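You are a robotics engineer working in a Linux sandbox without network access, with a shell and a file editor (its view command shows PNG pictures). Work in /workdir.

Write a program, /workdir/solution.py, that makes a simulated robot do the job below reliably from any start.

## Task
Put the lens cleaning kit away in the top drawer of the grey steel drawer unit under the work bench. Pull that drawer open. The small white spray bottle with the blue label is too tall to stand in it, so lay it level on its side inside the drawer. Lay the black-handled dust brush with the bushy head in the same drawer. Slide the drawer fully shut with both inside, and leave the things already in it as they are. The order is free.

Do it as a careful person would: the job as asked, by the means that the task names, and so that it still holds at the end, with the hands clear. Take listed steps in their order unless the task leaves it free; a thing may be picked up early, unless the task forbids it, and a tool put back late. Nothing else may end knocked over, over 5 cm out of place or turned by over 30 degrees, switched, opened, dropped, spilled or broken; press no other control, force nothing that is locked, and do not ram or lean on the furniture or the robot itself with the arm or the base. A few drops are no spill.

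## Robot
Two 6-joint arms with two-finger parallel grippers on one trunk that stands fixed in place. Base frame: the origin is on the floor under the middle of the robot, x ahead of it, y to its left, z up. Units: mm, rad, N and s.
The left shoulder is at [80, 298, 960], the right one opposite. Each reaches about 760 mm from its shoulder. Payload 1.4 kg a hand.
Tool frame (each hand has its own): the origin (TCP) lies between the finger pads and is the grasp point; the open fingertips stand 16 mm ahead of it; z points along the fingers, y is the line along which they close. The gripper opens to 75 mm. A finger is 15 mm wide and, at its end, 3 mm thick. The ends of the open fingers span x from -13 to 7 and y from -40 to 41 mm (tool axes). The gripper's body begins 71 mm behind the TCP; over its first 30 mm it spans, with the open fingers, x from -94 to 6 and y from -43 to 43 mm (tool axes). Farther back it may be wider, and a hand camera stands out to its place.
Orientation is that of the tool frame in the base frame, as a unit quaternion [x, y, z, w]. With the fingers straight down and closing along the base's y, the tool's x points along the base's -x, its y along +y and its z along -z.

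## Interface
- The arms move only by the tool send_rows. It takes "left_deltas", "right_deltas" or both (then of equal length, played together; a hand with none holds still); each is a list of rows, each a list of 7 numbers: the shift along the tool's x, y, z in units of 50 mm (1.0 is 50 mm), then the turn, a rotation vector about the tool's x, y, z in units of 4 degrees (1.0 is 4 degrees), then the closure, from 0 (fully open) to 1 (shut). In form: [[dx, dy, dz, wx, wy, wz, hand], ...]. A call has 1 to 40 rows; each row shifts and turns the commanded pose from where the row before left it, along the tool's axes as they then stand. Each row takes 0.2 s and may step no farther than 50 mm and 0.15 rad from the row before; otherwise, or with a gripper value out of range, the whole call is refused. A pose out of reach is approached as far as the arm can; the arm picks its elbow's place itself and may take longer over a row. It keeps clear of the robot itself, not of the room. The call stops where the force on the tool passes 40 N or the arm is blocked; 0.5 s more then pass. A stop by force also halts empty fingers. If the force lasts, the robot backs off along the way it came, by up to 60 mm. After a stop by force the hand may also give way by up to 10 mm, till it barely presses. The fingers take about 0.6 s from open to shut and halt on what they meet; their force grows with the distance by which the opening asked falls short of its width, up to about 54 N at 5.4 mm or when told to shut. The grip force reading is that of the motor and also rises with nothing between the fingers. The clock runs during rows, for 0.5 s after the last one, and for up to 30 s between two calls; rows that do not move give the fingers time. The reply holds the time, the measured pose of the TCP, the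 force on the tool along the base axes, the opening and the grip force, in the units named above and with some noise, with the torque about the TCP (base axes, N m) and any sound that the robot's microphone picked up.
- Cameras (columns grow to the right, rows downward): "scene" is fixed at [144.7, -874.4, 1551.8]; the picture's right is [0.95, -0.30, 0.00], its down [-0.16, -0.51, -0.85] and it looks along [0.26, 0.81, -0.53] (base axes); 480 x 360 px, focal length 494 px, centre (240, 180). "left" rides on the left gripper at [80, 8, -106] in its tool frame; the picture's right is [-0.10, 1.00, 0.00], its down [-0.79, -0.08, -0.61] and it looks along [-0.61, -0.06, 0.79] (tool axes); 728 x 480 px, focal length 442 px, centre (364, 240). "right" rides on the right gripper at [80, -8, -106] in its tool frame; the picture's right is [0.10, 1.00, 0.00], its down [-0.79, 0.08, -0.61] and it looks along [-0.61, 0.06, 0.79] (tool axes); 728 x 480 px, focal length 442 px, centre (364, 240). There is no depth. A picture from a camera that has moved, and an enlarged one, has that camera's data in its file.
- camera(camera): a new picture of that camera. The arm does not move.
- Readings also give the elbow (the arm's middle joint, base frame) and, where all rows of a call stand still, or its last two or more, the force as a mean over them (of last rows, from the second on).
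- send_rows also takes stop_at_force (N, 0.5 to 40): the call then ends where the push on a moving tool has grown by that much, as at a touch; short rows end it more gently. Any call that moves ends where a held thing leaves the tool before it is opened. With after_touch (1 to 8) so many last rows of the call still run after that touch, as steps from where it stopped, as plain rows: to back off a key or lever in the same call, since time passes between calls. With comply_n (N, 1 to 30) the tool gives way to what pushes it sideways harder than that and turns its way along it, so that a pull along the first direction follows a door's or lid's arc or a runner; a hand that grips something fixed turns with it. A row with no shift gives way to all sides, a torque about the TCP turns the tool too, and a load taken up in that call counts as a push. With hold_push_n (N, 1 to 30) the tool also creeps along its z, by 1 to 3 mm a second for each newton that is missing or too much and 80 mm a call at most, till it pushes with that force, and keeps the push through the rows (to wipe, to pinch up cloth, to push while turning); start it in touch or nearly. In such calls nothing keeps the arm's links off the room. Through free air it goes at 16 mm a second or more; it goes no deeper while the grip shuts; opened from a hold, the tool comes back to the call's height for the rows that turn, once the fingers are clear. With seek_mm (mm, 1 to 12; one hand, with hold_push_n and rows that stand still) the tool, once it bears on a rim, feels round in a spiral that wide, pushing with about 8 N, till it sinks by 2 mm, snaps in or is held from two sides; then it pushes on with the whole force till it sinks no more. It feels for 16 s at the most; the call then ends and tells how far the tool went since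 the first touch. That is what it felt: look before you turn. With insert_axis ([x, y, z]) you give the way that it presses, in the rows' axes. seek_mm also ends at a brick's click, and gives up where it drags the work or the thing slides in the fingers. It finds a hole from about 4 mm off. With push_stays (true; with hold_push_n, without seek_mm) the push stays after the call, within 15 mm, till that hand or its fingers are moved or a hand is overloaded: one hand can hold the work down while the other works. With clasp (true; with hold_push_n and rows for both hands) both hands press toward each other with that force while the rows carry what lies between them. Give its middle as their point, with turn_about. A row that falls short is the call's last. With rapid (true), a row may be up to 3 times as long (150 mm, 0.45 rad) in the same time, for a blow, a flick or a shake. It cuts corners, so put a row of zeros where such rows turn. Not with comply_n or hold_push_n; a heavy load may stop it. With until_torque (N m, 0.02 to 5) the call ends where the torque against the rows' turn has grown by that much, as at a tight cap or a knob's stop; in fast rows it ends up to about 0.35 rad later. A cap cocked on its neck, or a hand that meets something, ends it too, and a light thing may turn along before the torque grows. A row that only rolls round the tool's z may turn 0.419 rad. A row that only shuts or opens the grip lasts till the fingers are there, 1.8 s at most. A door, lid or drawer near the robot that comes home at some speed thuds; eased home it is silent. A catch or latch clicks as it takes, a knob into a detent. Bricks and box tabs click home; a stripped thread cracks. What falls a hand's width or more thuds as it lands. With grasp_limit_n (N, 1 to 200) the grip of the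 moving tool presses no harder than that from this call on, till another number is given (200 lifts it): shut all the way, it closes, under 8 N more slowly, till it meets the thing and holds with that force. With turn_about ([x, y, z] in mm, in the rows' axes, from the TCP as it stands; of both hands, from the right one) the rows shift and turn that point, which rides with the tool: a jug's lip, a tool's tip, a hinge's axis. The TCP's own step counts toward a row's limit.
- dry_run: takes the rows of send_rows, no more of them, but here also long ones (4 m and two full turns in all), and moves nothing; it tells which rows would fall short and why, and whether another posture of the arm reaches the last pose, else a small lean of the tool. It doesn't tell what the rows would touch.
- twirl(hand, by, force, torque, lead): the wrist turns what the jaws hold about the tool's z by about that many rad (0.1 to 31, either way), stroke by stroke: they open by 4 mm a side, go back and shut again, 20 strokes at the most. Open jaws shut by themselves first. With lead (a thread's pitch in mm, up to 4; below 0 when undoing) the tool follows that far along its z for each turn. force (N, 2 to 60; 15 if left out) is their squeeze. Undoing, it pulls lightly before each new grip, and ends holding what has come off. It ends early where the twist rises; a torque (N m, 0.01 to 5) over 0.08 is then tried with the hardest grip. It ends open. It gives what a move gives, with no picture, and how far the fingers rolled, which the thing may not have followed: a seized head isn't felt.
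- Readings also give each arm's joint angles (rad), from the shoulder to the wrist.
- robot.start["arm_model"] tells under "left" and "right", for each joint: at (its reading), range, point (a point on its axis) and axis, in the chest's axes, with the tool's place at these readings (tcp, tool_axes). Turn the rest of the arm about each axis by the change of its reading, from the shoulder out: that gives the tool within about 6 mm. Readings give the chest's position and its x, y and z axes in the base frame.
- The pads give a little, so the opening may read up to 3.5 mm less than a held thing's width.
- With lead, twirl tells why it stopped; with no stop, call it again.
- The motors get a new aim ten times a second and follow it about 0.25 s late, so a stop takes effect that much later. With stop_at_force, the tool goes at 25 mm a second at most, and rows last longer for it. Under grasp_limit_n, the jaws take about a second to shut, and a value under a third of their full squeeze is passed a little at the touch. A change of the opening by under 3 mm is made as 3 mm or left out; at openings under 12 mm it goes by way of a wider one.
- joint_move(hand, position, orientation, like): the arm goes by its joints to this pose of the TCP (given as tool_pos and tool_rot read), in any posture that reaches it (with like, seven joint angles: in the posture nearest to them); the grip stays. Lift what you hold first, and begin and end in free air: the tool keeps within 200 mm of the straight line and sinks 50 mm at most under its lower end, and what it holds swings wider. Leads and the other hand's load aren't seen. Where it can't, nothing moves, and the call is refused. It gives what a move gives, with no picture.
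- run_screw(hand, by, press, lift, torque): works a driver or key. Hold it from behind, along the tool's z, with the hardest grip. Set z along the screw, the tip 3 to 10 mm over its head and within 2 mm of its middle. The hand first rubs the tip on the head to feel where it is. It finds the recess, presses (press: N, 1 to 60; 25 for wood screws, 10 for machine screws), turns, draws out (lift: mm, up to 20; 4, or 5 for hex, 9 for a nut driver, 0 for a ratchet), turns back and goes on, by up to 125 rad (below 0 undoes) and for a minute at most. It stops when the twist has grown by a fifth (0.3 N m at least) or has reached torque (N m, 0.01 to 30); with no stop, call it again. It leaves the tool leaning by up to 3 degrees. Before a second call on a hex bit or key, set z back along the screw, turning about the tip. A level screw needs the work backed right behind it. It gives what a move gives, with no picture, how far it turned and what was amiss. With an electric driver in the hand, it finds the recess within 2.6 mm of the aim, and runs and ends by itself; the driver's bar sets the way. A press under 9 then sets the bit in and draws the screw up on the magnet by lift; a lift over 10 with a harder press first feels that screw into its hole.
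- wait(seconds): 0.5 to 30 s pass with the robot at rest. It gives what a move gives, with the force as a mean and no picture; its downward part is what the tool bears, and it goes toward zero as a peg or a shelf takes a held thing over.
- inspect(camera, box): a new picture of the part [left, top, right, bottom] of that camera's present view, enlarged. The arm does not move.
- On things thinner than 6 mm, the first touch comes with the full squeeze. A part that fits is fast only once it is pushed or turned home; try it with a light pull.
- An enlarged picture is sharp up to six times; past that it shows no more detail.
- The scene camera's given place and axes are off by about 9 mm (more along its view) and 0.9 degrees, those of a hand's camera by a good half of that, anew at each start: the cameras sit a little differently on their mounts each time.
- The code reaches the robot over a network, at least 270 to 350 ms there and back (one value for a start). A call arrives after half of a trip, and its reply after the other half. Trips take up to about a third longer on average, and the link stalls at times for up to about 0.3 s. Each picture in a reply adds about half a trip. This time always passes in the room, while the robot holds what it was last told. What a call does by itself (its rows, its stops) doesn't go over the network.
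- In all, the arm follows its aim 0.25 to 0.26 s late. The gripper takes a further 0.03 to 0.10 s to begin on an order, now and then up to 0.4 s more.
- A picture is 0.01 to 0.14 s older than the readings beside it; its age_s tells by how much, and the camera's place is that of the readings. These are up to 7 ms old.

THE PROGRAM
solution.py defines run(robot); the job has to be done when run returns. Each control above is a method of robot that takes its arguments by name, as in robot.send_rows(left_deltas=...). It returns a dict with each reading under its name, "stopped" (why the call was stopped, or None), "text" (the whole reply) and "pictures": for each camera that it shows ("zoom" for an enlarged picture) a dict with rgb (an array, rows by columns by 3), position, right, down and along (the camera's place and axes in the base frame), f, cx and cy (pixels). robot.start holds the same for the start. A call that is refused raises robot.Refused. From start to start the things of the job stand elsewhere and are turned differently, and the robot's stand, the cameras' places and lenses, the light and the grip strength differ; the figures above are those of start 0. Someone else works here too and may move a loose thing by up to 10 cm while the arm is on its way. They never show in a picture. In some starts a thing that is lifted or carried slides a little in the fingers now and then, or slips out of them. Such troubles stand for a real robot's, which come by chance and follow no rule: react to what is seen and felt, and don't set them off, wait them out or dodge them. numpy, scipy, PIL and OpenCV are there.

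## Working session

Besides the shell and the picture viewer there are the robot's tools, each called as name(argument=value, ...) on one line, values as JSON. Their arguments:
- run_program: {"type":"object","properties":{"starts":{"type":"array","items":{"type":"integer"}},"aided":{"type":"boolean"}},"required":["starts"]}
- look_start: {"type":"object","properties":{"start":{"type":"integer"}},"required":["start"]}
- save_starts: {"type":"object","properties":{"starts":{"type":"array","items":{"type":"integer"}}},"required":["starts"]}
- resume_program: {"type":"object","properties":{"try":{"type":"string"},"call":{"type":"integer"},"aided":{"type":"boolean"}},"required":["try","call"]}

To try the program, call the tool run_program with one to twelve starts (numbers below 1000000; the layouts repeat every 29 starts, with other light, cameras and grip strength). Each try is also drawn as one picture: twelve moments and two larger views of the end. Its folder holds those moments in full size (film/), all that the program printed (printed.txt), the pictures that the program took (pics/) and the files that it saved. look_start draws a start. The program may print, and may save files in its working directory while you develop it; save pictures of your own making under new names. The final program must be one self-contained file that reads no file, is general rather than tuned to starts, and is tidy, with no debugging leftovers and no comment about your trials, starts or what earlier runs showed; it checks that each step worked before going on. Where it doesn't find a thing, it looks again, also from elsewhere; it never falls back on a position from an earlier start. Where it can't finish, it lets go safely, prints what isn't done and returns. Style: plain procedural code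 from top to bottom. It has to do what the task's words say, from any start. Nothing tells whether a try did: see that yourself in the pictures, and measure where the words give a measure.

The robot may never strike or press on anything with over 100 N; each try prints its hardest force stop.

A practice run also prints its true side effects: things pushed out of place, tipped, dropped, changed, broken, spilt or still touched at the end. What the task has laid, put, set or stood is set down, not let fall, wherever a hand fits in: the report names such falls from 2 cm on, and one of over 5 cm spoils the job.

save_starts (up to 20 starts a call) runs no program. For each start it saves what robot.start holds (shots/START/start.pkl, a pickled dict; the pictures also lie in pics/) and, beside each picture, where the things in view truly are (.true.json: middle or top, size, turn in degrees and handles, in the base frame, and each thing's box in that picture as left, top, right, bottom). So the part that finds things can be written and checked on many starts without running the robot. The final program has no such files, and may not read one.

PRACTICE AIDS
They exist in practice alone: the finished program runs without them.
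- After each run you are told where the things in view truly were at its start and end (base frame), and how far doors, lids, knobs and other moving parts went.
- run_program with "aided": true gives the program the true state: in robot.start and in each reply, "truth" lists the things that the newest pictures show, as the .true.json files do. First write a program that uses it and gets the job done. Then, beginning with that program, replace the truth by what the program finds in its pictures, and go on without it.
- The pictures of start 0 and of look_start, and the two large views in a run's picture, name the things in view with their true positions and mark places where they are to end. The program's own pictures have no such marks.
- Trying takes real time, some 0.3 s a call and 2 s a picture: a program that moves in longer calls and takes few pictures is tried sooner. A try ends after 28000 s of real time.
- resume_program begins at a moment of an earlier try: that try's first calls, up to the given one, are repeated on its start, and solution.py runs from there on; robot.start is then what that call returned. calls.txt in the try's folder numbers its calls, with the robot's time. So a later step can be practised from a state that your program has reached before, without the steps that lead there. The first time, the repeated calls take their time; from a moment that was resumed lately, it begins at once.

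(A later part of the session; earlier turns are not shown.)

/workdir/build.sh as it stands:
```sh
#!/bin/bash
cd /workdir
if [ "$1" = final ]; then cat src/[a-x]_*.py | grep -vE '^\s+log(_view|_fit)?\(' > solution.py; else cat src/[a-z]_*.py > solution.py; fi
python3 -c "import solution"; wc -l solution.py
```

```bash
cd /workdir && cp solution.py dev/stub.py && ./build.sh final && cmp solution.py dev/final_v5.py && cat src/a_geometry.py
```

```text
1599 solution.py
"""Put the lens cleaning kit away in the top drawer of the unit under the bench.

Lengths are in mm, angles in rad, poses are 4 x 4 matrices. Everything is planned in the
bench frame: its origin is on the floor under the shut top drawer's handle, x points into
the bench, y to the left and z up. The dict `w` holds what is known of the world.
"""
import cv2
import numpy as np
from numpy.linalg import inv, norm
from scipy.ndimage import gaussian_filter1d, map_coordinates, maximum_filter1d, median_filter
from scipy.optimize import least_squares
from scipy.spatial.transform import Rotation

DEG = np.pi / 180
HANDS = ("left", "right")
OTHER = {"left": "right", "right": "left"}

# The furniture.
BENCH_TOP, BENCH_UNDER, BENCH_EDGE, BENCH_END = 740, 700, -25, -360
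FRONT, HALF_WIDTH = 32, 232.6
GAP_HEIGHTS = (638.3, 531.5, 424.4, 290.4)
LABEL_HEIGHTS = (594.7, 487.2, 379.3, 244.8)
LABEL_SPAN = (129, 190.7)
HANDLE_HEIGHT = 595
DRAWER_FLOOR, DRAWER_RIM, DRAWER_SIDE, DRAWER_INSIDE = 543, 637, 212, 54

# The robot: the joints' ranges, and spheres (x, y, z, radius) that cover its links.
JOINT_LOW = np.array([-2.58, -1.53, 0.45, -1.53, -1.53, -2.05])
JOINT_HIGH = np.array([2.58, 2.05, 3.0, 1.53, 1.53, 2.05])
FLANGE = np.array([[0, 0, 1, 166.3], [0, 1, 0, 0], [-1, 0, 0, -44], [0, 0, 0, 1]])
UPPER_ARM = [(0, 0, 132, 36), (0, 0, 198, 36), (0, 0, 264, 46)]
FOREARM = [(x, 0, 57, 44) for x in (60, 106, 152, 198, 245)]
WRIST = [(74, 0, 0, 33), (74, 0, 50, 36)]
PALM = ([(x, y, -82, 21) for x in (-14, -46, -78) for y in (-28, 28)]
        + [(-44, 0, -110, 32), (-44, 0, -138, 32), (-85, 0, -105, 16)]
        + [(15, 0, -122, 10), (52, 0, -122, 10), (92, 0, -122, 22)])
FINGER = [(-4, 10, -34, 10), (-30, 9, -34, 9), (-8, 14, -58, 15), (-38, 14, -58, 15),
          (-64, 12, -60, 11), (-86, 10, -65, 10)]
FINGERTIP = [(5, 1.5, 14, 2), (-11, 1.5, 14, 2), (3, 3, -10, 4), (-20, 3, -10, 4)]

# An arm's error is that of its six joints' zeros, of its shoulder's place, and of its camera's turn and place.
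ARM_SPREAD = np.r_[np.array([0.6, 0.6, 0.6, 3, 1.5, 2.5]) * DEG, 15, 10, 8, [0.25 * DEG] * 3, 1.5, 2, 3]
AS_READ = {"base": np.eye(4), "error": {hand: np.zeros(15) for hand in HANDS}}

# The things: x runs along each toward its head, from the point where it is gripped.
BOTTLE, BRUSH = "spray bottle", "dust brush"
BOTTLE_FOOT = 64
SPHERES = {BOTTLE: [(-52, 0, 0, 21), (-26, 0, 0, 21), (0, 0, 0, 21), (22, 0, 0, 20), (50, 0, 0, 14), (71, 0, 0, 10)],
           BRUSH: [(x, 0, 0, 8) for x in (-82, -60, -38, -16, 6)] + [(28, 0, 0, 12), (66, 0, 0, 18)]}
LYING_HEIGHT = {BOTTLE: 20, BRUSH: 10}
OPEN_GAP = {BOTTLE: 75, BRUSH: 54}
DIAMETER = {BOTTLE: 40, BRUSH: 13}
SQUEEZE, LIGHT_SQUEEZE = 30, 9
# A grip is firm if it is within that many mm of the thing's middle, and the hand leans no farther than that.
FIRM_REACH, FIRM_LEAN = 25, 25 * DEG

# How far the drawer stands out when open and at most when shut, and how far it stays behind the hand.
WIDE_OPEN, SHUT, SLACK = 320, 4, 5
# The straight ways to and from things.
BACK_OFF, ABOVE_THING, LIFT, ABOVE_BERTH = 45, 75, 35, 110


class Trouble(Exception):
    """A step could not be done."""


class Lost(Exception):
    """A thing is nowhere to be seen."""


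# ---------------------------------------------------------------- geometry

def frame(x=0, y=0, z=0, yaw=0, pitch=0, roll=0):
    """Poses from a shift and turns about z, y and x. The arguments broadcast."""
    x, y, z, yaw, pitch, roll = np.broadcast_arrays(x, y, z, yaw, pitch, roll)
    a, b, c, d, e, f = np.cos(yaw), np.sin(yaw), np.cos(pitch), np.sin(pitch), np.cos(roll), np.sin(roll)
    o = np.zeros(x.shape)
    cells = [a * c, a * d * f - b * e, a * d * e + b * f, x, b * c, b * d * f + a * e, b * d * e - a * f, y,
             -d, c * f, c * e, z, o, o, o, o + 1]
    return np.stack(cells, -1).reshape(x.shape + (4, 4))


def nudge(vector):
    """The pose for a rotation vector followed by a shift."""
    pose = np.eye(4)
    pose[:3, :3] = cv2.Rodrigues(np.array(vector[:3], float))[0]
    pose[:3, 3] = vector[3:]
    return pose


def as_vector(pose):
    return np.r_[cv2.Rodrigues(pose[:3, :3])[0].ravel(), pose[:3, 3]]


def apply(pose, points):
    return np.asarray(points) @ np.swapaxes(pose[..., :3, :3], -1, -2) + pose[..., None, :3, 3]


def grid(*ranges):
    """Every combination of the values, as one flat array for each range."""
    return [axis.ravel() for axis in np.meshgrid(*ranges, indexing="ij")]


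def aimed(x, y, z, heading, tilt, roll=0):
    """Tool poses: at tilt 0 the fingers point down, at 90 degrees level along the heading."""
    return frame(x, y, z, heading, np.pi / 2 - tilt, roll) @ frame(pitch=np.pi / 2)


def line(start, end, step=25, turn=0.08):
    """Poses on the straight way from start to end, without the start."""
    change = as_vector(inv(start) @ end)
    count = int(max(norm(change[3:]) / step, norm(change[:3]) / turn)) + 1
    return np.array([start @ nudge(change * k / count) for k in range(1, count + 1)])


# ---------------------------------------------------------------- the arms

def shoulder(w, hand):
    return w["base"] @ frame(*w["error"][hand][6:9]) @ frame(60, 300 if hand == "left" else -300, 960)


def links(w, hand, q):
    """The true poses of upper arm, forearm, wrist and tool when the joints read q."""
    q = q + w["error"][hand][:6]
    upper = shoulder(w, hand) @ frame(yaw=q[..., 0]) @ frame(20, pitch=q[..., 1])
    fore = upper @ frame(0, 0, 264, pitch=q[..., 2] - np.pi / 2)
    wrist = fore @ frame(245, 0, 60, pitch=q[..., 3])
    return upper, fore, wrist, wrist @ frame(74, yaw=q[..., 4], roll=q[..., 5]) @ FLANGE


def joints_for(w, hand, pose):
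    """The elbow-up joint readings for tool poses. Out of reach, they leave the joints' range."""
    local = inv(shoulder(w, hand)) @ pose @ inv(FLANGE)
    swing = np.arctan2(local[..., 1, 3], local[..., 0, 3])
    local = frame(yaw=-swing) @ local
    yaw = np.arcsin(np.clip(local[..., 1, 0], -1, 1))
    pitch = np.arctan2(-local[..., 2, 0], local[..., 0, 0])
    roll = np.arctan2(-local[..., 1, 2], local[..., 1, 1])
    out = local[..., 0, 3] - 74 * np.cos(pitch) - 20
    up = local[..., 2, 3] + 74 * np.sin(pitch)
    upper, fore = 264, np.hypot(245, 60)
    bend = np.arccos(np.clip((out ** 2 + up ** 2 - upper ** 2 - fore ** 2) / (2 * upper * fore), -1, 1))
    lean = np.pi / 2 - np.arctan2(up, out) - np.arctan2(fore * np.sin(bend), upper + fore * np.cos(bend))
    elbow = bend + np.arctan2(60, 245)
    return np.stack([swing, lean, elbow, pitch - lean - elbow + np.pi / 2, yaw, roll], -1) - w["error"][hand][:6]


def tool_as_read(w, hand):
    return nudge(np.r_[Rotation.from_quat(w["now"][hand + "_tool_rot"]).as_rotvec(), w["now"][hand + "_tool_pos"]])


def joints_now(w, hand):
    return joints_for(AS_READ, hand, tool_as_read(w, hand))


def tool_pose(w, hand):
    return links(w, hand, joints_now(w, hand))[3]


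def arm_spheres(w, hand, q, gap, load=()):
    """Centres and radii of the spheres over an arm, its fingers at that gap and its load."""
    fingers = [(x, side * (gap / 2 + y), z, r) for x, y, z, r in FINGER + FINGERTIP for side in (-1, 1)]
    parts = [np.array(part, float) for part in (UPPER_ARM, FOREARM, WRIST, PALM + fingers + list(load))]
    centres = [apply(pose, part[:, :3]) for pose, part in zip(links(w, hand, q), parts)]
    return np.concatenate(centres, -2), np.concatenate(parts)[:, 3]


# ---------------------------------------------------------------- keeping clear

def block(x, y, z, pose=np.eye(4), radius=0):
    """An obstacle: a box given by three spans in an upright frame, grown by a radius."""
    spans = np.array([x, y, z], float)
    centre = apply(pose, spans.mean(1)[None])[0]
    return np.r_[centre, np.ptp(spans, axis=1) / 2, pose[0, 0], pose[1, 0], radius]


def furniture():
    """The bench and what stands on and under it. Its back part is kept out of."""
    return [block((BENCH_EDGE, 750), (BENCH_END, 1700), (BENCH_UNDER, BENCH_TOP)),
            block((12, 750), (-340, 1700), (650, BENCH_UNDER)),
            block((5, 60), (-340, -280), (0, BENCH_UNDER)),
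            block((FRONT, 500), (-HALF_WIDTH, HALF_WIDTH), (0, 650)),
            block((-6, FRONT), (-76, 76), (235, 495)),
            block((250, 750), (BENCH_END, 140), (BENCH_TOP, 776)),
            block((390, 750), (BENCH_END, 140), (BENCH_TOP, 815)),
            block((225, 420), (565, 800), (BENCH_TOP, 850)),
            block((480, 750), (BENCH_END, 1700), (BENCH_TOP, 1300)),
            block((0, 335), (-14, 14), (775, 1215), frame(563, 335, yaw=208 * DEG)),
            block((295, 325), (0, 48), (785, 900), frame(563, 335, yaw=208 * DEG)),
            block((-2000, 750), (-1200, -900), (0, 2000))]


def drawer_blocks(opening):
    """The walls and the floor of the drawer, as far as it stands out."""
    if opening < 20:
        return []
    length, height = (FRONT - opening, FRONT), (DRAWER_FLOOR - 12, DRAWER_RIM)
    return [block((FRONT - opening, DRAWER_INSIDE - opening), (-HALF_WIDTH, HALF_WIDTH), height),
            block(length, (DRAWER_SIDE, HALF_WIDTH), height),
            block(length, (-HALF_WIDTH, -DRAWER_SIDE), height),
            block(length, (-HALF_WIDTH, HALF_WIDTH), (DRAWER_FLOOR - 12, DRAWER_FLOOR))]


def solids(w):
    """What may hide something from a camera."""
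    return furniture()[:2] + drawer_blocks(w["opening"])


def handle_block(opening):
    return block((-6 - opening, FRONT - opening), (-76, 76), (HANDLE_HEIGHT - 6, HANDLE_HEIGHT + 6))


def trunk_blocks(base):
    return [block((-100, 158), (-428, 428), (796, 860), base, 5),
            block((0, 0), (0, 0), (0, 760), base, 88),
            block((-120, -60), (-40, 40), (860, 1600), base)]


def distance(points, blocks):
    """How far each point is from the nearest of the blocks; below zero inside one."""
    x, y, z = np.ascontiguousarray(np.moveaxis(points, -1, 0), np.float32)
    nearest = np.full(x.shape, 999, np.float32)
    for cx, cy, cz, hx, hy, hz, cos, sin, radius in np.array(blocks).tolist():
        dx, dy = x - cx, y - cy
        a, b, c = abs(dx * cos + dy * sin) - hx, abs(dy * cos - dx * sin) - hy, abs(z - cz) - hz
        outside = np.sqrt(np.maximum(a, 0) ** 2 + np.maximum(b, 0) ** 2 + np.maximum(c, 0) ** 2)
        np.minimum(nearest, outside + np.minimum(np.maximum(np.maximum(a, b), c), 0) - radius, out=nearest)
    return nearest


def hidden(eye, points, blocks):
    """Which points lie behind one of the blocks, seen from the eye."""
    behind = False
    for cx, cy, cz, hx, hy, hz, cos, sin, radius in blocks:
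        turn = np.array([[cos, -sin, 0], [sin, cos, 0], [0, 0, 1]])
        start, way = (eye - (cx, cy, cz)) @ turn, (points - eye) @ turn + 1e-9
        half = np.sign(way) * (np.array([hx, hy, hz]) + radius - 2)
        enters, leaves = ((-half - start) / way).max(-1), ((half - start) / way).min(-1)
        behind = behind | (np.maximum(enters, 0) < np.minimum(leaves, 1))
    return behind


def leeway(w, hand, q, blocks, gap=75, load=(), tips=0):
    """How much room, in mm, postures have to the blocks, the robot itself and the joints' ends.

    The fingertips and the load are credited with `tips` mm more than they have.
    """
    room = 200 * np.minimum(q - JOINT_LOW, JOINT_HIGH - q).min(-1)
    usable = room > -40
    centres, radii = arm_spheres(w, hand, q[usable], gap, load)
    credit = tips * (np.arange(len(radii)) >= len(radii) - len(load) - 2 * len(FINGERTIP))
    trunk = trunk_blocks(w["base"] @ frame(*w["error"][hand][6:9]))
    to_blocks = (distance(centres, blocks + trunk) - radii + credit).min(-1)
    first = len(UPPER_ARM + FOREARM)
    pivot, elbow = shoulder(w, hand)[:3, 3], centres[:, len(UPPER_ARM) - 1]
    axis = (elbow - pivot)[:, None]
    offset = centres[:, first:] - pivot
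    along = np.clip((offset * axis).sum(-1) / (axis * axis).sum(-1), -0.25, 1)
    to_itself = (norm(offset - along[..., None] * axis, axis=-1) - radii[first:] - 45).min(-1)
    ahead = offset[:, 0, :2] * (frame(yaw=q[usable][:, 0])[:, :2, 0] @ w["base"][:2, :2].T)
    room[usable] = np.min([room[usable], to_blocks, to_itself, ahead.sum(-1) - 80], 0)
    return room
```

```bash
cd /workdir && cat src/d_motion.py src/f_steps.py
```

```text
# ---------------------------------------------------------------- moving

def ball_blocks(centres, radii):
    return [np.r_[centre, 0, 0, 0, 1, 0, radius] for centre, radius in zip(centres, radii)]


def thing_blocks(w, name):
    """A thing where it was seen; while that is unknown, all the space that it may take up."""
    if name not in w["things"]:
        return [block((BENCH_EDGE, 340), (BENCH_END, 380), (BENCH_TOP, 885 if name == BOTTLE else 790))]
    spheres = np.array(SPHERES[name])
    return ball_blocks(apply(w["things"][name], spheres[:, :3]), spheres[:, 3])


def room_blocks(w, without=None):
    """The furniture, the drawer and the loose things, but for the one named."""
    things = [one for name in SPHERES if name != without for one in thing_blocks(w, name)]
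    return furniture() + drawer_blocks(w["opening"]) + [handle_block(w["opening"])] + things


def arm_blocks(w, hand):
    centres, radii = arm_spheres(w, hand, joints_now(w, hand), 75)
    count = len(UPPER_ARM + FOREARM + WRIST)
    gripper = apply(tool_pose(w, hand), [(-45, 0, -90), (-10, 0, -25), (70, 0, -122)])
    return ball_blocks(centres[:count], radii[:count]) + ball_blocks(gripper, (75, 55, 45))


def room_at(w, hand, poses, blocks, gap=75, load=(), tips=0):
    return leeway(w, hand, joints_for(w, hand, poses), blocks, gap, load, tips)


def play(w, hand, poses, gaps=None, **options):
    """Run the tool through the poses. Tells why it was stopped, if it was.

    The rows count from where the tool is, not from where it was sent, which makes up for the joints' give.
    """
    start, path = tool_as_read(w, hand), links(AS_READ, hand, joints_for(w, hand, np.array(poses)))[3]
    path = np.concatenate([[start], line(start, path[0], 45, 0.14), path[1:]])
    steps = inv(path[:-1]) @ path[1:]
    turns = Rotation.from_matrix(steps[:, :3, :3]).as_rotvec()
    closure = 1 - np.resize(w["gap"][hand] if gaps is None else gaps, len(steps)) / 75
    rows = np.c_[steps[:, :3, 3] / 50, turns / (4 * DEG), closure]
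    for first in range(0, len(rows), 40):
        try:
            w["now"] = w["robot"].send_rows(**{hand + "_deltas": rows[first:first + 40].tolist()}, **options)
        except w["robot"].Refused as refusal:
            raise Trouble(f"a move of the {hand} arm was refused ({refusal})") from refusal
        if w["now"]["stopped"]:
            break
    return w["now"]["stopped"]


def move(w, hand, poses):
    stopped = play(w, hand, poses)
    if stopped:
        raise Trouble(f"the {hand} arm was stopped ({stopped.split(';')[0]})")


def set_gap(w, hand, gap, **options):
    """Open or shut the fingers. Tells how far apart they end."""
    w["gap"][hand] = gap
    play(w, hand, [tool_pose(w, hand)] * 3, **options)
    return w["now"][hand + "_grip_width"]


def ease(w, hand):
    """Send the tool to where it is, so that it presses on nothing."""
    position, orientation, joints = (list(w["now"][hand + key]) for key in ("_tool_pos", "_tool_rot", "_joint angles"))
    try:
        w["now"] = w["robot"].joint_move(hand=hand, position=position, orientation=orientation, like=joints)
    except w["robot"].Refused as refusal:
        print(f"The {hand} arm can't be eased: {refusal}")


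def slide(w, hand, goal, leg=15, within=8):
    """Go straight to the goal in short legs, then make up for the joints' give till the tool is that near to it."""
    lag = np.zeros(3)
    legs = list(line(tool_pose(w, hand), goal, leg, 0.12))
    for count, pose in enumerate(legs + [goal] * 3, 1):
        move(w, hand, line(tool_pose(w, hand), pose, 10))
        miss = pose[:3, 3] - tool_pose(w, hand)[:3, 3]
        lag += miss
        if norm(lag) > 55:
            log(w, "BLOCKED", hand, lag)
            ease(w, hand)
            raise Trouble(f"the {hand} hand is held back")
        if count >= len(legs) and norm(miss) < within:
            return


def draw_back(w, hand, goal):
    """Go straight to the goal, away from things, as far as the arm can."""
    start = tool_pose(w, hand)
    for pose in line(start, goal, 25, 1):
        play(w, hand, line(tool_pose(w, hand), pose, 10))
    if norm(tool_pose(w, hand)[:3, 3] - goal[:3, 3]) > 10:
        play(w, hand, line(tool_pose(w, hand), goal, 10))


def creep(w, hand, step, most, give, push=np.inf):
    """Go on in these small steps till the tool meets something firm. Tells whether it did within `most` mm.

    It has met something when it falls behind by `give` mm, or its push grows by `push` N.
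    """
    start, length, least = tool_pose(w, hand)[:3, 3], norm(step), np.array((0, np.inf))
    for count in range(1, int((most + 2 * give) / length) + 4):
        if play(w, hand, line(tool_pose(w, hand), frame(*step) @ tool_pose(w, hand), 1.6)):
            return True
        gone = (tool_pose(w, hand)[:3, 3] - start) @ step / length
        strain = count * length - gone, -w["base"][:3, :3] @ w["now"][hand + "_wrist_force"] @ step / length
        least = np.minimum(least, strain)
        log(w, "  creep", hand, gone, count * length - gone)
        if (strain - least > (give, push)).any():
            return True
        if gone > most:
            break
    return False


def bend_way(w, hand, start, goal, blocks, load):
    """Joint angles on a way between two postures that keeps clear of the blocks, or None.

    The way is a straight line plus three sine waves for each joint. A load is kept low, and
    over the bench or the drawer.
    """
    gap = max(w["gap"][hand], w["now"][hand + "_grip_width"])
    ends = leeway(w, hand, np.array([start, goal]), blocks, gap, load)
    underneath = [block((20, 300), (-300, 500), (0, 810)), block((110 - w["opening"], 300), (-150, 150), (0, 810))]

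    def ways(waves, count):
        share = np.linspace(0, 1, count)[:, None]
        return start + share * (goal - start) + np.sin(np.pi * share * (1, 2, 3)) @ waves

    def shortfall(q):
        tool = links(w, hand, q)[3][..., :3, 3]
        wanted = np.minimum(ends[0] + 0.3 * norm(tool - tool[..., :1, :], axis=-1),
                            ends[1] + 0.3 * norm(tool - tool[..., -1:, :], axis=-1))
        return np.maximum(np.minimum(wanted, 38) - leeway(w, hand, q, blocks, gap, load), 0), tool

    best, spread = np.zeros((3, 6)), np.outer((0.5, 0.25, 0.12), np.ones(6))
    for attempt in range(22):
        if shortfall(ways(best, 90))[0].max() < (5 if attempt < 10 else 15) and (attempt > 3 or not len(load)):
            return ways(best, 300)
        if attempt == 14:
            spread = np.outer((0.9, 0.5, 0.25), np.ones(6))
        waves = best + spread * w["rng"].normal(size=(200, 3, 6)) * (np.arange(200) > 0)[:, None, None]
        q = ways(waves, 24 if attempt < 8 else 45)
        short, tool = shortfall(q)
        toll = 4 + 0.1 * np.maximum(distance(tool[:, 1:], underneath), 0) if len(load) else 3
        cost = short.max(1) + 2 * short.mean(1) + (toll * norm(np.diff(q, axis=1), axis=-1)).sum(1)
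        elite = waves[np.argsort(cost)[:16]]
        best, spread = elite[0], 0.3 * spread + 0.7 * np.sqrt(((elite - elite[0]) ** 2).mean(0)) + 0.01
    return None


def find_way(w, hand, goal, blocks, load):
    """Joint angles on a clear way to the goal's posture, if need be by way of a roomy posture."""
    start = joints_now(w, hand)
    stops = [start, goal]
    for _ in range(5):
        legs = [bend_way(w, hand, a, b, blocks, load) for a, b in zip(stops, stops[1:])]
        if all(leg is not None for leg in legs):
            return np.concatenate(legs)
        log(w, "  detour", hand)
        vias = (start + goal) / 2 + 0.7 * w["rng"].normal(size=(3000, 6))
        vias = vias[np.argsort(-np.minimum(leeway(w, hand, vias, blocks, 75, load), 50), kind="stable")[:300]]
        q = np.concatenate([np.linspace(end, vias, 16, axis=1) for end in (start, goal)], 1)
        stops = [start, vias[np.minimum(leeway(w, hand, q, blocks, 75, load), 35).sum(1).argmax()], goal]
    raise Trouble(f"the {hand} arm has no clear way")


def travel(w, hand, goal, without=None, load=()):
    """Bring the tool to the goal through free air, starting and ending gently."""
    ease(w, hand)
    q = find_way(w, hand, joints_for(w, hand, goal), room_blocks(w, without) + arm_blocks(w, OTHER[hand]), load)
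    poses = links(w, hand, q)[3]
    shifts = norm(np.diff(poses[:, :3, 3], axis=0), axis=1)
    turns = Rotation.from_matrix((inv(poses[:-1]) @ poses[1:])[:, :3, :3]).magnitude()
    rows = np.r_[0, np.cumsum(np.max([shifts / 36, turns / 0.11, abs(np.diff(q, axis=0)).max(1) / 0.14], 0) + 1e-6)]
    count = int(rows[-1] * (1.5 if len(load) else 1)) + 4
    pace = np.cumsum(np.minimum(np.minimum(np.arange(count) + 1, np.arange(count, 0, -1)), 3))
    q = np.stack([np.interp(rows[-1] * pace / pace[-1], rows, joint) for joint in q.T], 1)
    move(w, hand, links(w, hand, q)[3])


def park(w, hand):
    """Put an arm where it is out of the other's way and clear of everything."""
    if w["parked"].get(hand) is not None and norm(tool_pose(w, hand)[:3, 3] - w["parked"][hand]) < 40:
        return
    swing, lean, elbow, pitch = grid(np.arange(-2.2, 2.3, 0.2), (-0.7, -0.3, 0.1), (1.3, 1.8), (0.6, 1.2))
    q = np.stack([swing, lean, elbow, pitch, 0 * swing, 0 * swing], 1)
    centres, radii = arm_spheres(w, hand, q, 75)
    work = [block((-330, 280), (-260, 260), (500, 1000))] + ball_blocks([shoulder(w, OTHER[hand])[:3, 3]], [200])
    room = leeway(w, hand, q, room_blocks(w) + arm_blocks(w, OTHER[hand]))
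    score = (4 * np.minimum(room, 50) + np.minimum((distance(centres[:, 3:], work) - radii[3:]).min(1), 300)
             - 15 * norm(q - joints_now(w, hand), axis=1))
    travel(w, hand, links(w, hand, q[score.argmax()])[3])
    w["parked"][hand] = tool_pose(w, hand)[:3, 3]


# ---------------------------------------------------------------- the drawer

def drawer_holds():
    """Ways to hold the shut drawer, each with the fingers' gap, the width of what they grip, rows of
    tool poses and how awkward these are. The hand can roll along a row without letting go."""
    tilts = np.arange(30, 91, 10) * DEG
    roll, y, yaw, tilt = (values.reshape(-1, len(tilts)) for values in
                          grid((-np.pi / 2, np.pi / 2), (-30, 0, 30), np.arange(-40, 41, 10) * DEG, tilts))
    on_handle = frame(-2, y, HANDLE_HEIGHT, 0, np.pi / 2 - tilt) @ frame(yaw=yaw, roll=roll) @ frame(pitch=np.pi / 2)
    by_handle = 40, 10, on_handle, 10 * abs(yaw) + 0.1 * abs(y) + 15 * abs(tilt - 55 * DEG).clip(0.2) - 3
    y, heading, tilt = (values[:, None] for values in
                        grid(np.arange(-120, 121, 40), (-np.pi / 2, np.pi / 2), np.arange(-30, 31, 15) * DEG))
    on_front = aimed((FRONT + DRAWER_INSIDE) / 2, y, DRAWER_RIM - 8, heading, tilt)
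    return by_handle, (60, DRAWER_INSIDE - FRONT, on_front, 0.04 * abs(y) + 8 * abs(tilt))


def drawer_ways(w, hand, hold, openings):
    """For each of the openings in turn, the roomiest way up to it with that hold, and its room."""
    gap, _, grips, awkward = hold
    things = [one for name in SPHERES for one in thing_blocks(w, name) if one[2] > DRAWER_RIM]
    tables, ways = [], []
    for opening in openings:
        poses, blocks = frame(-opening) @ grips, furniture() + drawer_blocks(opening) + things
        front = box_points((-opening, FRONT - opening), (-HALF_WIDTH, HALF_WIDTH), (DRAWER_FLOOR, DRAWER_RIM))
        most = min(25, distance(front, trunk_blocks(w["base"])).min() - 10)
        held = np.minimum(room_at(w, hand, poses, blocks, gap, tips=20), most) - awkward
        off = np.minimum(room_at(w, hand, poses @ frame(z=-BACK_OFF), blocks, gap), most) - awkward
        tables.append(np.minimum(held, maximum_filter1d(tables[-1], 3) if tables else off))
        ending = np.minimum(tables[-1], off)
        row, column = np.unravel_index(ending.argmax(), ending.shape)
        chosen = [column]
        for table in tables[-2::-1]:
            near = np.clip(chosen[0] + np.array([0, -1, 1]), 0, grips.shape[1] - 1)
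            chosen.insert(0, near[np.minimum(table[row, near], ending.max()).argmax()])
        ways.append((ending.max(), frame(-openings[:len(chosen)]) @ grips[row, chosen]))
    return ways


def plan_stroke(w, goal):
    """The hand, hold and way that bring the drawer nearest to that opening."""
    openings = np.linspace(w["opening"], goal, int(abs(goal - w["opening"]) / 20) + 2)
    plans = [(len(way) + min(room, 14) + (len(way) == len(openings)) * 3 + room / 10, hand, hold, way)
             for hold in drawer_holds() for hand in HANDS
             for room, way in drawer_ways(w, hand, hold, openings)[1:] if room > 6]
    if not plans:
        raise Trouble("no hand can move the drawer any farther")
    return max(plans, key=lambda plan: plan[0])[1:]


def note_opening(w, opening):
    """The drawer now stands out that far, and what lies in it has gone along."""
    for name, pose in w["things"].items():
        if pose[2, 3] < DRAWER_RIM:
            w["things"][name] = frame(w["opening"] - opening) @ pose
    w["opening"] = opening


def measure_opening(w, felt):
    far_out = w["opening"] >= 100
    opening = opening_by_front(w, felt) if far_out else opening_by_label(w)
    if opening is None:
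        opening = opening_by_label(w) if far_out else opening_by_front(w, felt)
    if opening is not None:
        note_opening(w, opening)


def stroke(w, goal, press):
    """Take hold of the drawer, move it toward that opening, and let go. At its stop, press on by `press` mm."""
    hand, (gap, width, _, _), way = plan_stroke(w, goal)
    log(w, "stroke", hand, width, way[0][:3, 3], way[-1][:3, 3])
    park(w, OTHER[hand])
    w["gap"][hand] = gap
    travel(w, hand, way[0] @ frame(z=-BACK_OFF))
    try:
        slide(w, hand, way[0] @ frame(z=-BACK_OFF), within=5)
        slide(w, hand, way[0], 10, within=4)
        if abs(set_gap(w, hand, 0, grasp_limit_n=200) - width) > 7:
            raise Trouble("the fingers missed the drawer")
        start = tool_pose(w, hand)
        log(w, "gripped", hand, start[:3, 3] - way[0][:3, 3])
        way = frame(*(start[:3, 3] - way[0][:3, 3])) @ way
        path = np.concatenate([line(a, b, 12, 0.07) for a, b in zip(way, way[1:])])
        left = w["opening"] - (path[:, 0, 3] - start[0, 3])
        stopped = (left > 25).any() and play(w, hand, path[left > 25])
        log(w, "moved", hand, tool_pose(w, hand)[:3, 3] - path[-1][:3, 3])
        if not stopped and left[-1] < 25:
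            stretched = joints_for(w, hand, way[-1])[2] < 0.85
            creep(w, hand, (1 if stretched else 2, 0, 0), 80, press, press + 5)
        elif not stopped:
            here = tool_pose(w, hand)
            play(w, hand, line(here, frame(path[-1, 0, 3] - here[0, 3]) @ here, 8))
        pushed = tool_pose(w, hand)[0, 3] - start[0, 3]
        note_opening(w, max(w["opening"] - pushed + np.clip(pushed, -SLACK, SLACK), 0))
        if abs(w["now"][hand + "_grip_width"] - width) > 7:
            raise Trouble("the fingers lost the drawer")
    finally:
        ease(w, hand)
        log(w, "eased", hand, w["opening"])
        set_gap(w, hand, gap)
        draw_back(w, hand, tool_pose(w, hand) @ frame(z=-BACK_OFF))


def move_drawer(w, goal, within):
    """Move the drawer to within so many mm of that opening, stroke by stroke, looking at it after each."""
    press = 6
    for _ in range(9):
        try:
            stroke(w, goal, press)
            felt = True
        except Trouble as trouble:
            print(f"Moving the drawer: {trouble}.")
            felt = False
        press += 10 * (w["opening"] < 25)
        measure_opening(w, felt)
        if abs(w["opening"] - goal) < within:
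            return


# ---------------------------------------------------------------- putting a thing away

def load_of(name, grip):
    """The spheres over a thing in the tool's frame, when the tool has that pose on it."""
    spheres = np.array(SPHERES[name], float)
    return list(np.c_[apply(inv(grip), spheres[:, :3]), spheres[:, 3]])


def tips_height(tools, gap):
    """How high the lowest corner of the fingers is."""
    return apply(tools, np.c_[np.stack(grid((-11, 7), (-gap / 2 - 3, gap / 2 + 3)), 1), [16] * 4])[..., 2].min(-1)


def surface_under(pose):
    return BENCH_TOP if pose[2, 3] > BENCH_TOP else DRAWER_FLOOR


def floor_room(w, name, poses):
    """How far a thing in these poses is from the drawer's walls and from what was in the drawer before."""
    spheres = np.array(SPHERES[name])
    cells = (apply(poses, spheres[:, :3])[..., :2] - (DRAWER_INSIDE - w["opening"], -DRAWER_SIDE)) / CELL
    return (sample(w["floor"], cells[..., ::-1]) - spheres[:, 3]).min(-1)


def best_berth(w, hand, name, grip):
    """The roomiest pose for the thing in the drawer, when it is held with that grip."""
    x, y, yaw, roll = grid(np.arange(DRAWER_INSIDE + 45 - w["opening"], -40, 20), np.arange(-170, 171, 20),
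                           np.arange(0, 360, 22.5) * DEG, (0, -0.2, 0.2))
    berths = frame(x, y, DRAWER_FLOOR + LYING_HEIGHT[name], yaw, 0, roll)
    blocks, gap, load = room_blocks(w, name), DIAMETER[name] + 16, load_of(name, grip)
    walls = [one for one in blocks if one[2] + one[5] + one[8] > DRAWER_FLOOR]
    score = np.minimum(floor_room(w, name, berths) - 5, 35)
    for lift, among in ((0, walls), (ABOVE_BERTH, blocks), (ABOVE_BERTH / 2, blocks), (15, walls)):
        good = score > max(score.max() - 40, -10)
        room = room_at(w, hand, frame(z=lift) @ berths[good] @ grip, among, gap, load)
        score[good], score[~good] = np.minimum(score[good], room), -99
    score -= 25 * abs(roll) + 4 * abs(np.sin(yaw)) + 3 * abs(np.sin(2 * yaw))
    return score.max(), berths[score.argmax()]


def best_take(w, hand, name, grip):
    """The roomiest tool pose that takes the thing with that grip.

    A thing that lies far off is taken with the hand leaning over it, and turned from its line; the fingers turn it in.
    """
    pose = w["things"][name]
    if stands(pose):
        roll = np.arange(-180, 180, 5) * DEG
        tools, awkward = pose @ frame(roll=roll) @ grip, 0
    else:
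        roll, yaw = grid(np.arange(-49, 50, 7) * DEG, np.arange(-44, 45, 11) * DEG * (name == BRUSH))
        tools = pose @ frame(yaw=yaw, roll=roll) @ grip
        tools[:, 2, 3] += surface_under(pose) - tips_height(tools, DIAMETER[name])
        awkward = 12 * abs(roll) + 60 * np.maximum(abs(roll) - 22 * DEG, 0) + 25 * abs(yaw)
    blocks, gap, load = room_blocks(w, name), OPEN_GAP[name], load_of(name, grip)
    score = np.minimum.reduce([room_at(w, hand, frame(z=0 if stands(pose) else 14) @ tools, blocks, gap, load, 25),
                               room_at(w, hand, before_taking(pose, tools), blocks),
                               room_at(w, hand, frame(z=LIFT) @ tools, blocks, gap)])
    score = np.where(score > 0, np.minimum(score, 30), -np.inf)
    score -= awkward + norm(joints_for(w, hand, tools) - joints_now(w, hand), axis=1)
    return score.max(), tools[score.argmax()]


def before_taking(pose, tools):
    """Where the tool waits before it takes a thing in that pose."""
    return tools @ frame(z=-ABOVE_THING) if stands(pose) else frame(z=35) @ tools @ frame(z=35 - ABOVE_THING)


def plan_transfer(w, name):
    """The hand and the grip with which the thing is best both taken and laid down, or else just reached."""
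    standing = stands(w["things"][name])
    tilts = np.array((0, 6, 12, 20, 25, 32, 40, 48) if standing else (0, 12, 24, 36, 45)) * DEG
    places = (0, 14, 50) if standing else (0, 15, -45) if name == BOTTLE else (0, 15, 36, -45, -74)
    plans = []
    for along, heading, tilt in zip(*grid(places, (0, np.pi), np.union1d(tilts, -tilts))):
        grip = aimed(along, 0, 0, heading, tilt) @ frame(z=0 if name == BOTTLE and along < FIRM_REACH else -6)
        if standing and abs(tilt) < 15 * DEG and along < FIRM_REACH:
            continue
        awkward = 10 * abs(tilt) + abs(along) / (4 if standing else 2) + 30 * (abs(along) > FIRM_REACH)
        plans += [(best_take(w, hand, name, grip)[0], awkward, hand, grip) for hand in HANDS]
    best = (-200, None, None)
    for room, awkward, hand, grip in sorted(plans, key=lambda plan: plan[1] - plan[0]):
        if room - awkward > best[0] + 1:
            if abs(grip[0, 3]) < FIRM_REACH:
                room = min(room, best_berth(w, hand, name, grip)[0] + 8)
            best = max(best, (room - awkward, hand, grip), key=lambda plan: plan[0])
    return best
```

```bash
cd /workdir && cat src/g_run.py src/e_looking.py
```

```text
def close_in(w, name):
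    """Bring an open hand just before the thing, and see from there that it still is in its place.

    Tells the hand, its pose for taking the thing, and the grip.
    """
    doubted, used = False, []
    for _ in range(7):
        pose = w["things"][name]
        hand, grip = plan_transfer(w, name)[1:]
        if hand is None:
            raise Trouble(f"no hand can reach the {name}")
        park(w, OTHER[hand])
        examine(w, [hand], name, pose, used)
        if not alike(pose, w["things"].get(name), 20):
            doubted = False
            locate(w, pose[:3, 3])
            continue
        pose = w["things"][name]
        room, tool = best_take(w, hand, name, grip)
        log(w, "plan", hand, name, room, "along", grip[0, 3], "tilt", np.arcsin(grip[0, 2]) / DEG, "lean", np.arcsin(tool[2, 1]) / DEG, "off", np.arcsin(tool[:3, 1] @ pose[:3, 0]) / DEG)
        if room == -np.inf:
            continue
        travel(w, hand, before_taking(pose, tool))
        slide(w, hand, before_taking(pose, tool))
        seen = still_there(w, look(w, hand), name, pose)
        log(w, "closed in", hand, None if seen is None else (seen - pose)[:3, 3] @ tool[:3, :3])
        if seen is not None:
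            halfway = frame(*(seen - pose)[:2, 3] / 2)
            w["things"][name] = halfway @ pose
            return hand, halfway @ tool, grip
        if doubted:
            return hand, tool, grip
        doubted = True
    raise Trouble(f"the {name} doesn't stay in its place")


def check_hold(w, hand, name, grip):
    """Make sure that the fingers are as far apart as the thing is thick near that grip."""
    widths = 2 * np.interp(grip[0, 3] + np.arange(-22, 23), *np.array(OUTLINES[name])[:, :2].T)
    if not max(widths.min() - 6, 3) < w["now"][hand + "_grip_width"] < widths.max() + 4:
        raise Trouble(f"the {name} isn't between the fingers")


def touch_down(w, hand, tool):
    """Lower the tool from above to about that pose, till it or its load rests. Tells how far above the pose that is.

    An early halt may be the joints' friction, so it is tested by pressing on a little.
    """
    slide(w, hand, frame(z=35) @ tool)
    slide(w, hand, frame(z=9) @ tool, 9)
    for plausible in (4, 9, np.inf):
        creep(w, hand, (0, 0, -3), tool_pose(w, hand)[2, 3] - tool[2, 3] + 14, 8 if plausible == 4 else 5)
        height = tool_pose(w, hand)[2, 3] - tool[2, 3]
        if height < plausible:
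            return height


def grasp(w, hand, name, tool, grip, squeeze):
    """From just before the thing, go on to that pose and shut the fingers on it."""
    pose, gap = w["things"][name], OPEN_GAP[name]
    w["gap"][hand] = gap
    w["disturbed"].add(name)
    if stands(pose):
        slide(w, hand, tool, 11, within=4)
    else:
        height = touch_down(w, hand, frame(z=surface_under(pose) - tips_height(tool, gap)) @ tool)
        log(w, "touched", hand, height)
        if height > 10:
            raise Trouble(f"the fingers didn't get down beside the {name}")
        here, gaps = tool_pose(w, hand), np.linspace(gap, DIAMETER[name] + 4, 7)[1:]
        play(w, hand, [frame(z=tips_height(here, gap) - tips_height(here, one)) @ here for one in gaps], gaps,
             grasp_limit_n=squeeze)
    set_gap(w, hand, 0, grasp_limit_n=squeeze)
    log(w, "gripped", hand, tool_pose(w, hand)[:3, 3] - tool[:3, 3])
    check_hold(w, hand, name, grip)
    ease(w, hand)


def way_nearer(w, hand, name):
    """A shift that brings a thing on the bench toward the shoulder, and keeps it off the bench's edges."""
    points = points_along(name, w["things"][name])[:, :2]
    way = 100 * unit(shoulder(w, hand)[:2, 3] - points.mean(0))
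    return np.maximum(way, np.minimum((BENCH_EDGE + 35, BENCH_END + 35) - points.min(0), 0))


def take(w, name):
    """Take the thing and lift it. Tells with which hand and grip.

    What is too far off for a firm grip is first drawn nearer over the bench.
    """
    for draws_left in (2, 1, 0):
        hand, tool, grip = close_in(w, name)
        pose, way = w["things"][name], way_nearer(w, hand, name)
        firm = abs(tool[2, 1]) < np.sin(FIRM_LEAN) and abs(grip[0, 3]) < FIRM_REACH
        if firm or not draws_left or norm(way) < 25 or surface_under(pose) != BENCH_TOP:
            break
        grasp(w, hand, name, tool, grip, SQUEEZE if stands(pose) else LIGHT_SQUEEZE)
        nearer = frame(*way) @ tool_pose(w, hand)
        slide(w, hand, frame(z=LIFT if stands(pose) else 2) @ nearer, 10, within=15)
        log(w, "drawn", hand, way)
        if stands(pose):
            touch_down(w, hand, nearer)
        else:
            creep(w, hand, (0, 0, -3), 15, 6)
        w["things"][name] = frame(*way) @ pose
        release(w, hand, name, ABOVE_THING)
    grasp(w, hand, name, tool, grip, SQUEEZE)
    grip = frame((inv(pose) @ tool_pose(w, hand))[0, 3] - (inv(pose) @ tool)[0, 3]) @ grip
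    w["held"][hand] = name, grip, tool_pose(w, hand)
    draw_back(w, hand, frame(z=LIFT) @ tool_pose(w, hand))
    check_hold(w, hand, name, grip)
    return hand, grip


def lay_down(w, hand, name, grip):
    """Carry the thing into the drawer, lower it till it lies on the floor, let go, and look at it."""
    room, berth = best_berth(w, hand, name, grip)
    log(w, "berth", hand, room, berth[:3, 3], np.arctan2(berth[1, 0], berth[0, 0]) / DEG)
    if room < -5:
        raise Trouble(f"there is no room for the {name} in the drawer")
    tool = berth @ grip
    tool[2, 3] += max(DRAWER_FLOOR - tips_height(tool, DIAMETER[name]), 0)
    travel(w, hand, frame(z=ABOVE_BERTH) @ tool, name, load_of(name, grip))
    check_hold(w, hand, name, grip)
    slide(w, hand, frame(z=ABOVE_BERTH) @ tool)
    height = touch_down(w, hand, tool)
    log(w, "touched", hand, height)
    check_hold(w, hand, name, grip)
    if height > 22:
        raise Trouble(f"the {name} didn't get down to the drawer's floor")
    w["things"][name] = berth
    release(w, hand, name, ABOVE_BERTH)
    examine(w, HANDS, name, berth, [])


def release(w, hand, name, lift):
    """Open the fingers a little, rise straight up, and open them wide."""
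    ease(w, hand)
    set_gap(w, hand, DIAMETER[name] + 16)
    w["held"].pop(hand, None)
    draw_back(w, hand, frame(z=lift) @ tool_pose(w, hand))
    set_gap(w, hand, 75)


def set_back(w, hand):
    """Lower what a hand holds, however it hangs in the fingers, till it rests where it was taken."""
    name, grip, taken_at = w["held"][hand]
    if norm((tool_pose(w, hand) - taken_at)[:2, 3]) > 30:
        if tool_pose(w, hand)[2, 3] < DRAWER_RIM:
            draw_back(w, hand, frame(z=DRAWER_RIM + 30 - tool_pose(w, hand)[2, 3]) @ tool_pose(w, hand))
        above = frame(z=np.array((90, 60, LIFT))) @ taken_at
        room = room_at(w, hand, above, room_blocks(w, name))
        travel(w, hand, above[np.minimum(room, 5).argmax()], name, load_of(name, grip))
    for _ in range(2):
        creep(w, hand, (0, 0, -4), tool_pose(w, hand)[2, 3] - taken_at[2, 3] + 10, 7)


def free_hands(w):
    """After trouble: set back what a hand still holds, and draw open hands away from what they are near."""
    for hand in HANDS:
        if hand in w["held"] and set_gap(w, hand, 0) > 3:
            set_back(w, hand)
        w["held"].pop(hand, None)
        if w["gap"][hand] < 75 or room_at(w, hand, tool_pose(w, hand)[None], room_blocks(w))[0] < 10:
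            ease(w, hand)
            set_gap(w, hand, 75)
            ways = [tool_pose(w, hand) @ frame(z=-60), frame(z=60) @ tool_pose(w, hand), tool_pose(w, hand)]
            room = room_at(w, hand, np.array(ways), furniture() + drawer_blocks(w["opening"]))
            draw_back(w, hand, ways[np.minimum(room, 15).argmax()])


def lies_in_drawer(w, name):
    pose = w["things"].get(name)
    return pose is not None and pose[2, 3] < DRAWER_RIM and not stands(pose)


def put_away(w, name):
    """Carry the thing into the drawer; after trouble, find it anew and try again."""
    near = None
    for tries_left in range(7, -1, -1):
        try:
            free_hands(w)
            locate(w, near)
            level = name == BRUSH or floor_room(w, name, w["things"][name]) > -12
            if lies_in_drawer(w, name) and level:
                return
            if tries_left:
                hand, grip = take(w, name)
                lay_down(w, hand, name, grip)
        except Trouble as trouble:
            print(f"Putting the {name} away: {trouble}.")
            log(w, "TROUBLE", "left", trouble)
            w["things"].pop(name, None)
        near = min((tool_pose(w, hand)[:3, 3] for hand in HANDS), key=lambda point: norm(point - (0, 0, 700)))
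    if not lies_in_drawer(w, name):
        raise Trouble(f"the {name} doesn't get into the drawer")
    print(f"The {name} lies close against something in the drawer, and may not be level.")


def stand_clear(w):
    """Let go of everything, and take both arms out of the way."""
    try:
        free_hands(w)
        for hand in HANDS:
            park(w, hand)
    except Trouble as trouble:
        print(f"The arms stay where they are: {trouble}.")


def run(robot):
    w = new_world(robot)
    try:
        find_stand(w)
        log(w, "found", "left")
        calibrate(w)
        move_drawer(w, WIDE_OPEN, 50)
        if w["opening"] < 220:
            raise Trouble("the drawer doesn't open")
        map_floor(w)
        put_away(w, BOTTLE)
        put_away(w, BRUSH)
        move_drawer(w, 0, SHUT)
        if w["opening"] >= SHUT:
            raise Trouble("the drawer doesn't shut")
    except (Trouble, Lost) as trouble:
        undone = [f"laying the {name} in the drawer" for name in SPHERES if not lies_in_drawer(w, name)]
        print(f"Giving up: {trouble}. Not done: {', '.join(undone + ['shutting the drawer on both things'])}.")
    if w["views"]:
        stand_clear(w)


# ---------------------------------------------------------------- looking

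CELL = 4


def look(w, name):
    reply = w["robot"].camera(camera=name)
    view = make_view(w, name, reply["pictures"][name])
    view["surfaces"] = surface_tones(w, view)
    log_view(w, view, reply)
    return view


def well_seen(w, hand, cameras, points, slant):
    """Which points a hand's camera sees well inside its picture, from within that slant of straight above."""
    blocks = furniture() + drawer_blocks(w["opening"]) + trunk_blocks(w["base"]) + arm_blocks(w, OTHER[hand])
    steep = unit(cameras[..., None, :3, 3] - points)[..., 2] > np.cos(slant)
    return in_sight(w["lens"][hand], cameras, points, blocks) & steep


def best_viewpoint(w, hand, points, distances, slant, used, variety, axis):
    """The tool pose from which a hand's camera best sees the points.

    Unused postures and a sight across the axis are preferred.
    """
    aims = points[w["rng"].integers(len(points), size=(3, 20000))].mean(0)
    heading, roll = w["rng"].uniform(0, 2 * np.pi, (2, len(aims)))
    tilt, away = w["rng"].uniform(0, slant, len(aims)), w["rng"].uniform(*distances, len(aims))
    cameras = aimed(*aims.T, heading, tilt) @ frame(z=-away, yaw=roll) @ frame(roll=-14 * DEG)
    q = joints_for(w, hand, cameras @ inv(w["mount"][hand]))
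    room = leeway(w, hand, q, room_blocks(w) + arm_blocks(w, OTHER[hand]))
    if room.max() < 35:
        return -np.inf, None
    cameras, q, away, room = (values[room >= 35][:700] for values in (cameras, q, away, room))
    novelty = [norm((q - view["joints"]) * (2, 2, 2, 1, 1, 0.5), axis=1) for view in used if view["name"] == hand]
    share = well_seen(w, hand, cameras, points[::len(points) // 120 + 1], slant).mean(1)
    endwise = (unit(cameras[:, :3, 3] - points.mean(0)) @ axis) ** 2
    score = (100 * share + 0.3 * np.minimum(room, 55) + variety * np.min(novelty + [0 * away + 3], 0)
             - 0.04 * away - 2 * norm(q - joints_now(w, hand), axis=1) - 40 * endwise)
    return score.max(), cameras[score.argmax()] @ inv(w["mount"][hand])


def look_at(w, hands, points, distances, slant, used=(), variety=5, axis=(0, 0, 0)):
    """A view of the points, by whichever of the hands is better placed."""
    for _ in range(3):
        choices = [best_viewpoint(w, hand, points, distances, slant, used, variety, axis) + (hand,) for hand in hands]
        _, tool, hand = max(choices, key=lambda choice: choice[0])
        distances, slant = (distances[0], distances[1] + 80), slant + 10 * DEG
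        if tool is None:
            continue
        try:
            w["gap"][hand] = 75
            travel(w, hand, tool)
            return look(w, hand)
        except Trouble as trouble:
            print(f"Going to look: {trouble}.")
    raise Trouble("no hand gets to where it could look")


def find_stand(w):
    """Find the bench and the drawers, if need be with the hands raised and turned to look elsewhere."""
    views = [make_view(w, name, picture) for name, picture in w["robot"].start["pictures"].items()]
    for turn in (0.7, -1.4, 2.0, -2.6, None):
        if find_furniture(w, views):
            return
        if turn is None:
            raise Trouble("the drawer unit isn't to be seen")
        for hand in HANDS:
            slide(w, hand, frame(z=20) @ tool_pose(w, hand) @ frame(yaw=turn))
        views = [look(w, name) for name in ("scene",) + HANDS]


def calibrate(w):
    """Look at the drawers from several postures of each arm, to learn the stand and the arms' errors."""
    edges = furniture_edges()
    points = edges[(edges[:, 9] != WOOD_SIDE) & (edges[:, 2] > 300), :3]
    for hand in HANDS:
        used, locked = [], 0
        while locked < 4 and len(used) < 8:
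            used.append(look_at(w, [hand], points, (350, 620), 85 * DEG, used, 14))
            if lock_on(w, used[-1], edges, 2.5 * DEG, 12, 3):
                w["views"].append(used[-1])
                adjust(w)
                locked += 1
            log(w, "calibrated", hand, locked, [round(float(misfit(w, v) @ misfit(w, v))) for v in w["views"]])
        if locked < 2:
            raise Trouble(f"the {hand} camera doesn't make out the drawers")
        park(w, hand)
    w["views"] = [view for view in w["views"] if norm(misfit(w, view)) < 7]
    adjust(w)
    log(w, "found", hand)


def examine(w, hands, name, pose, used):
    """Look closely at a thing till two views agree, and note its place. If none do, forget its place."""
    for _ in range(3):
        points = points_along(name, frame(*grid((-20, 20), (-20, 20))) @ pose).reshape(-1, 3)
        used.append(look_at(w, hands, points, (230, 420), (60 if stands(pose) else 50) * DEG, used, 3, pose[:3, 0]))
        expected, pose = pose, find_thing(w, used[-1], name, 0.55, pose)
        log(w, "examined", used[-1]["name"], name, None if pose is None else pose[:3, 3] - expected[:3, 3])
        if alike(expected, pose, 35):
            w["things"][name] = pose
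            return
        w["things"].pop(name, None)
        if pose is None:
            return


def locate(w, near=None):
    """Look around till the places of both things are known: first over the bench or near a point, then everywhere."""
    spots, used = surfaces(w, 35) + (0, 0, 25), []
    spots = spots[spots[:, 0] < 260]
    on_bench = spots[:, 2] > BENCH_TOP
    unseen = on_bench if near is None else norm(spots[:, :2] - near[:2], axis=1) < 190
    while len(w["things"]) < len(SPHERES):
        missing = [name for name in SPHERES if name not in w["things"]]
        if len(used) == 12:
            raise Lost(f"the {missing[0]} can't be found")
        if len(used) == 6:
            w["disturbed"].update(missing)
        possible = on_bench | bool(w["disturbed"] & set(missing))
        unseen = unseen & possible if (unseen & possible).sum() > 12 and len(used) % 4 < 3 else possible
        view = look_at(w, HANDS, spots[unseen], (300, 520), 55 * DEG, used, axis=(0, 0, 0.6 * (BOTTLE in missing)))
        used.append(view)
        unseen &= ~well_seen(w, view["name"], camera_of(w, view), spots, 55 * DEG)
        for name in missing:
            pose = find_thing(w, view, name, max(0.74 - 0.03 * len(used), 0.58))
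            if pose is not None:
                examine(w, HANDS, name, pose, [view])
        log(w, "survey", view["name"], unseen.mean(), list(w["things"]))


def floor_points(w):
    x, y = np.meshgrid(np.arange(DRAWER_INSIDE - w["opening"], 45, CELL),
                       np.arange(-DRAWER_SIDE, DRAWER_SIDE + 1, CELL), indexing="ij")
    return np.dstack([x, y, 0 * x + DRAWER_FLOOR + 3])


def map_floor(w):
    """Look into the open drawer, and note for each cell of its floor how far the bare floor reaches around it."""
    cells, used = floor_points(w), []
    seen, taken = np.zeros((2,) + cells.shape[:2], bool)
    while len(used) < 2 or len(used) < 5 and seen.mean() < 0.85:
        view = look_at(w, HANDS, cells[~seen] if len(used) != 1 else cells.reshape(-1, 3), (330, 520), 55 * DEG, used)
        used.append(view)
        camera = camera_of(w, view)
        visible = in_sight(view, camera, cells, solids(w) + trunk_blocks(w["base"]))
        if visible.sum() > 300:
            light = sample(view["light"], project(view, camera, cells))
            light[~visible] = np.median(light[visible])
            taken |= visible & ~seen & (light < median_filter(light, 35) - 0.4)
            seen |= visible
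    patch = np.ones((5, 5), np.uint8)
    taken = cv2.morphologyEx(taken.astype(np.uint8), cv2.MORPH_OPEN, patch)
    taken |= cv2.erode((~seen).astype(np.uint8), patch, iterations=2)
    w["floor"] = CELL * cv2.distanceTransform(np.pad(1 - taken[1:-1, 1:-1], 1), cv2.DIST_L2, 5)
    log(w, "floor", view["name"], len(used), seen.mean() * 100, w["floor"].max())


def opening_by_label(w):
    """How far the drawer stands out, by its label against those of the drawers under it; or None."""
    edges, used = furniture_edges(), []
    edges = edges[(edges[:, 2] < GAP_HEIGHTS[1] + 1) | (edges[:, 9] == WOOD_SIDE)]
    openings = np.arange(-8, 140)
    labels = np.array([label_edges(FRONT - opening, LABEL_HEIGHTS[0]) for opening in openings])
    expected = labels[abs(openings - min(w["opening"], 120) - 10) == 10].reshape(-1, 10)
    points = np.r_[expected, expected, edges[edges[:, 2] < BENCH_UNDER][::3]][:, :3]
    for _ in range(4):
        view = look_at(w, HANDS, points, (330, 520), 85 * DEG, used)
        used.append(view)
        if lock_on(w, view, edges, 0.9 * DEG, 6, 3):
            likeness = np.array([np.minimum(edge_profiles(view, view["camera"], label, 1)[2].mean(1), 1).mean()
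                                 for label in labels])
            log(w, "label", view["name"], openings[likeness.argmax()], 100 * likeness.max())
            if likeness.max() > 0.4:
                return max(float(openings[likeness.argmax()]), 0)
    return None


def opening_by_front(w, felt):
    """How far the drawer stands out, by where the wooden floor begins beyond its front, seen from above; or None.

    An opening that the hand has felt is more exact, and needs only a view that roughly agrees.
    """
    openings, used, seen = np.arange(70, 400), [], []
    x, y = np.meshgrid(FRONT - openings, np.arange(-225, 226, 10), indexing="ij")
    expected = box_points(FRONT - max(w["opening"], 110) + np.array((-50, 50)), (-200, 200), (DRAWER_RIM, DRAWER_RIM))
    for _ in range(3):
        view = look_at(w, HANDS, expected, (300, 520), 50 * DEG, used)
        used.append(view)
        camera = camera_of(w, view)
        outline = np.dstack([x, y, np.where(camera[0, 3] < x, GAP_HEIGHTS[1], DRAWER_RIM)])
        visible = in_sight(view, camera, outline, furniture()[:2] + trunk_blocks(w["base"]))
        warmth, both = sample(view["warmth"], project(view, camera, outline)), visible[8:] & visible[:-8]
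        step = (np.clip(warmth[8:] - warmth[:-8], -0.15, 0.15) * both).sum(1) / np.maximum(both.sum(1), 15)
        step = gaussian_filter1d(step, 2)
        log(w, "front", view["name"], openings[step.argmax() + 4], 1000 * step.max(), "expected", w["opening"])
        if step.max() > 0.08:
            seen.append(openings[step.argmax() + 4] - 2)
            if felt and abs(seen[-1] - w["opening"]) < 30:
                return w["opening"] + np.clip(seen[-1] - w["opening"], -6, 6) / 2
    return np.median(seen) if seen else None
```

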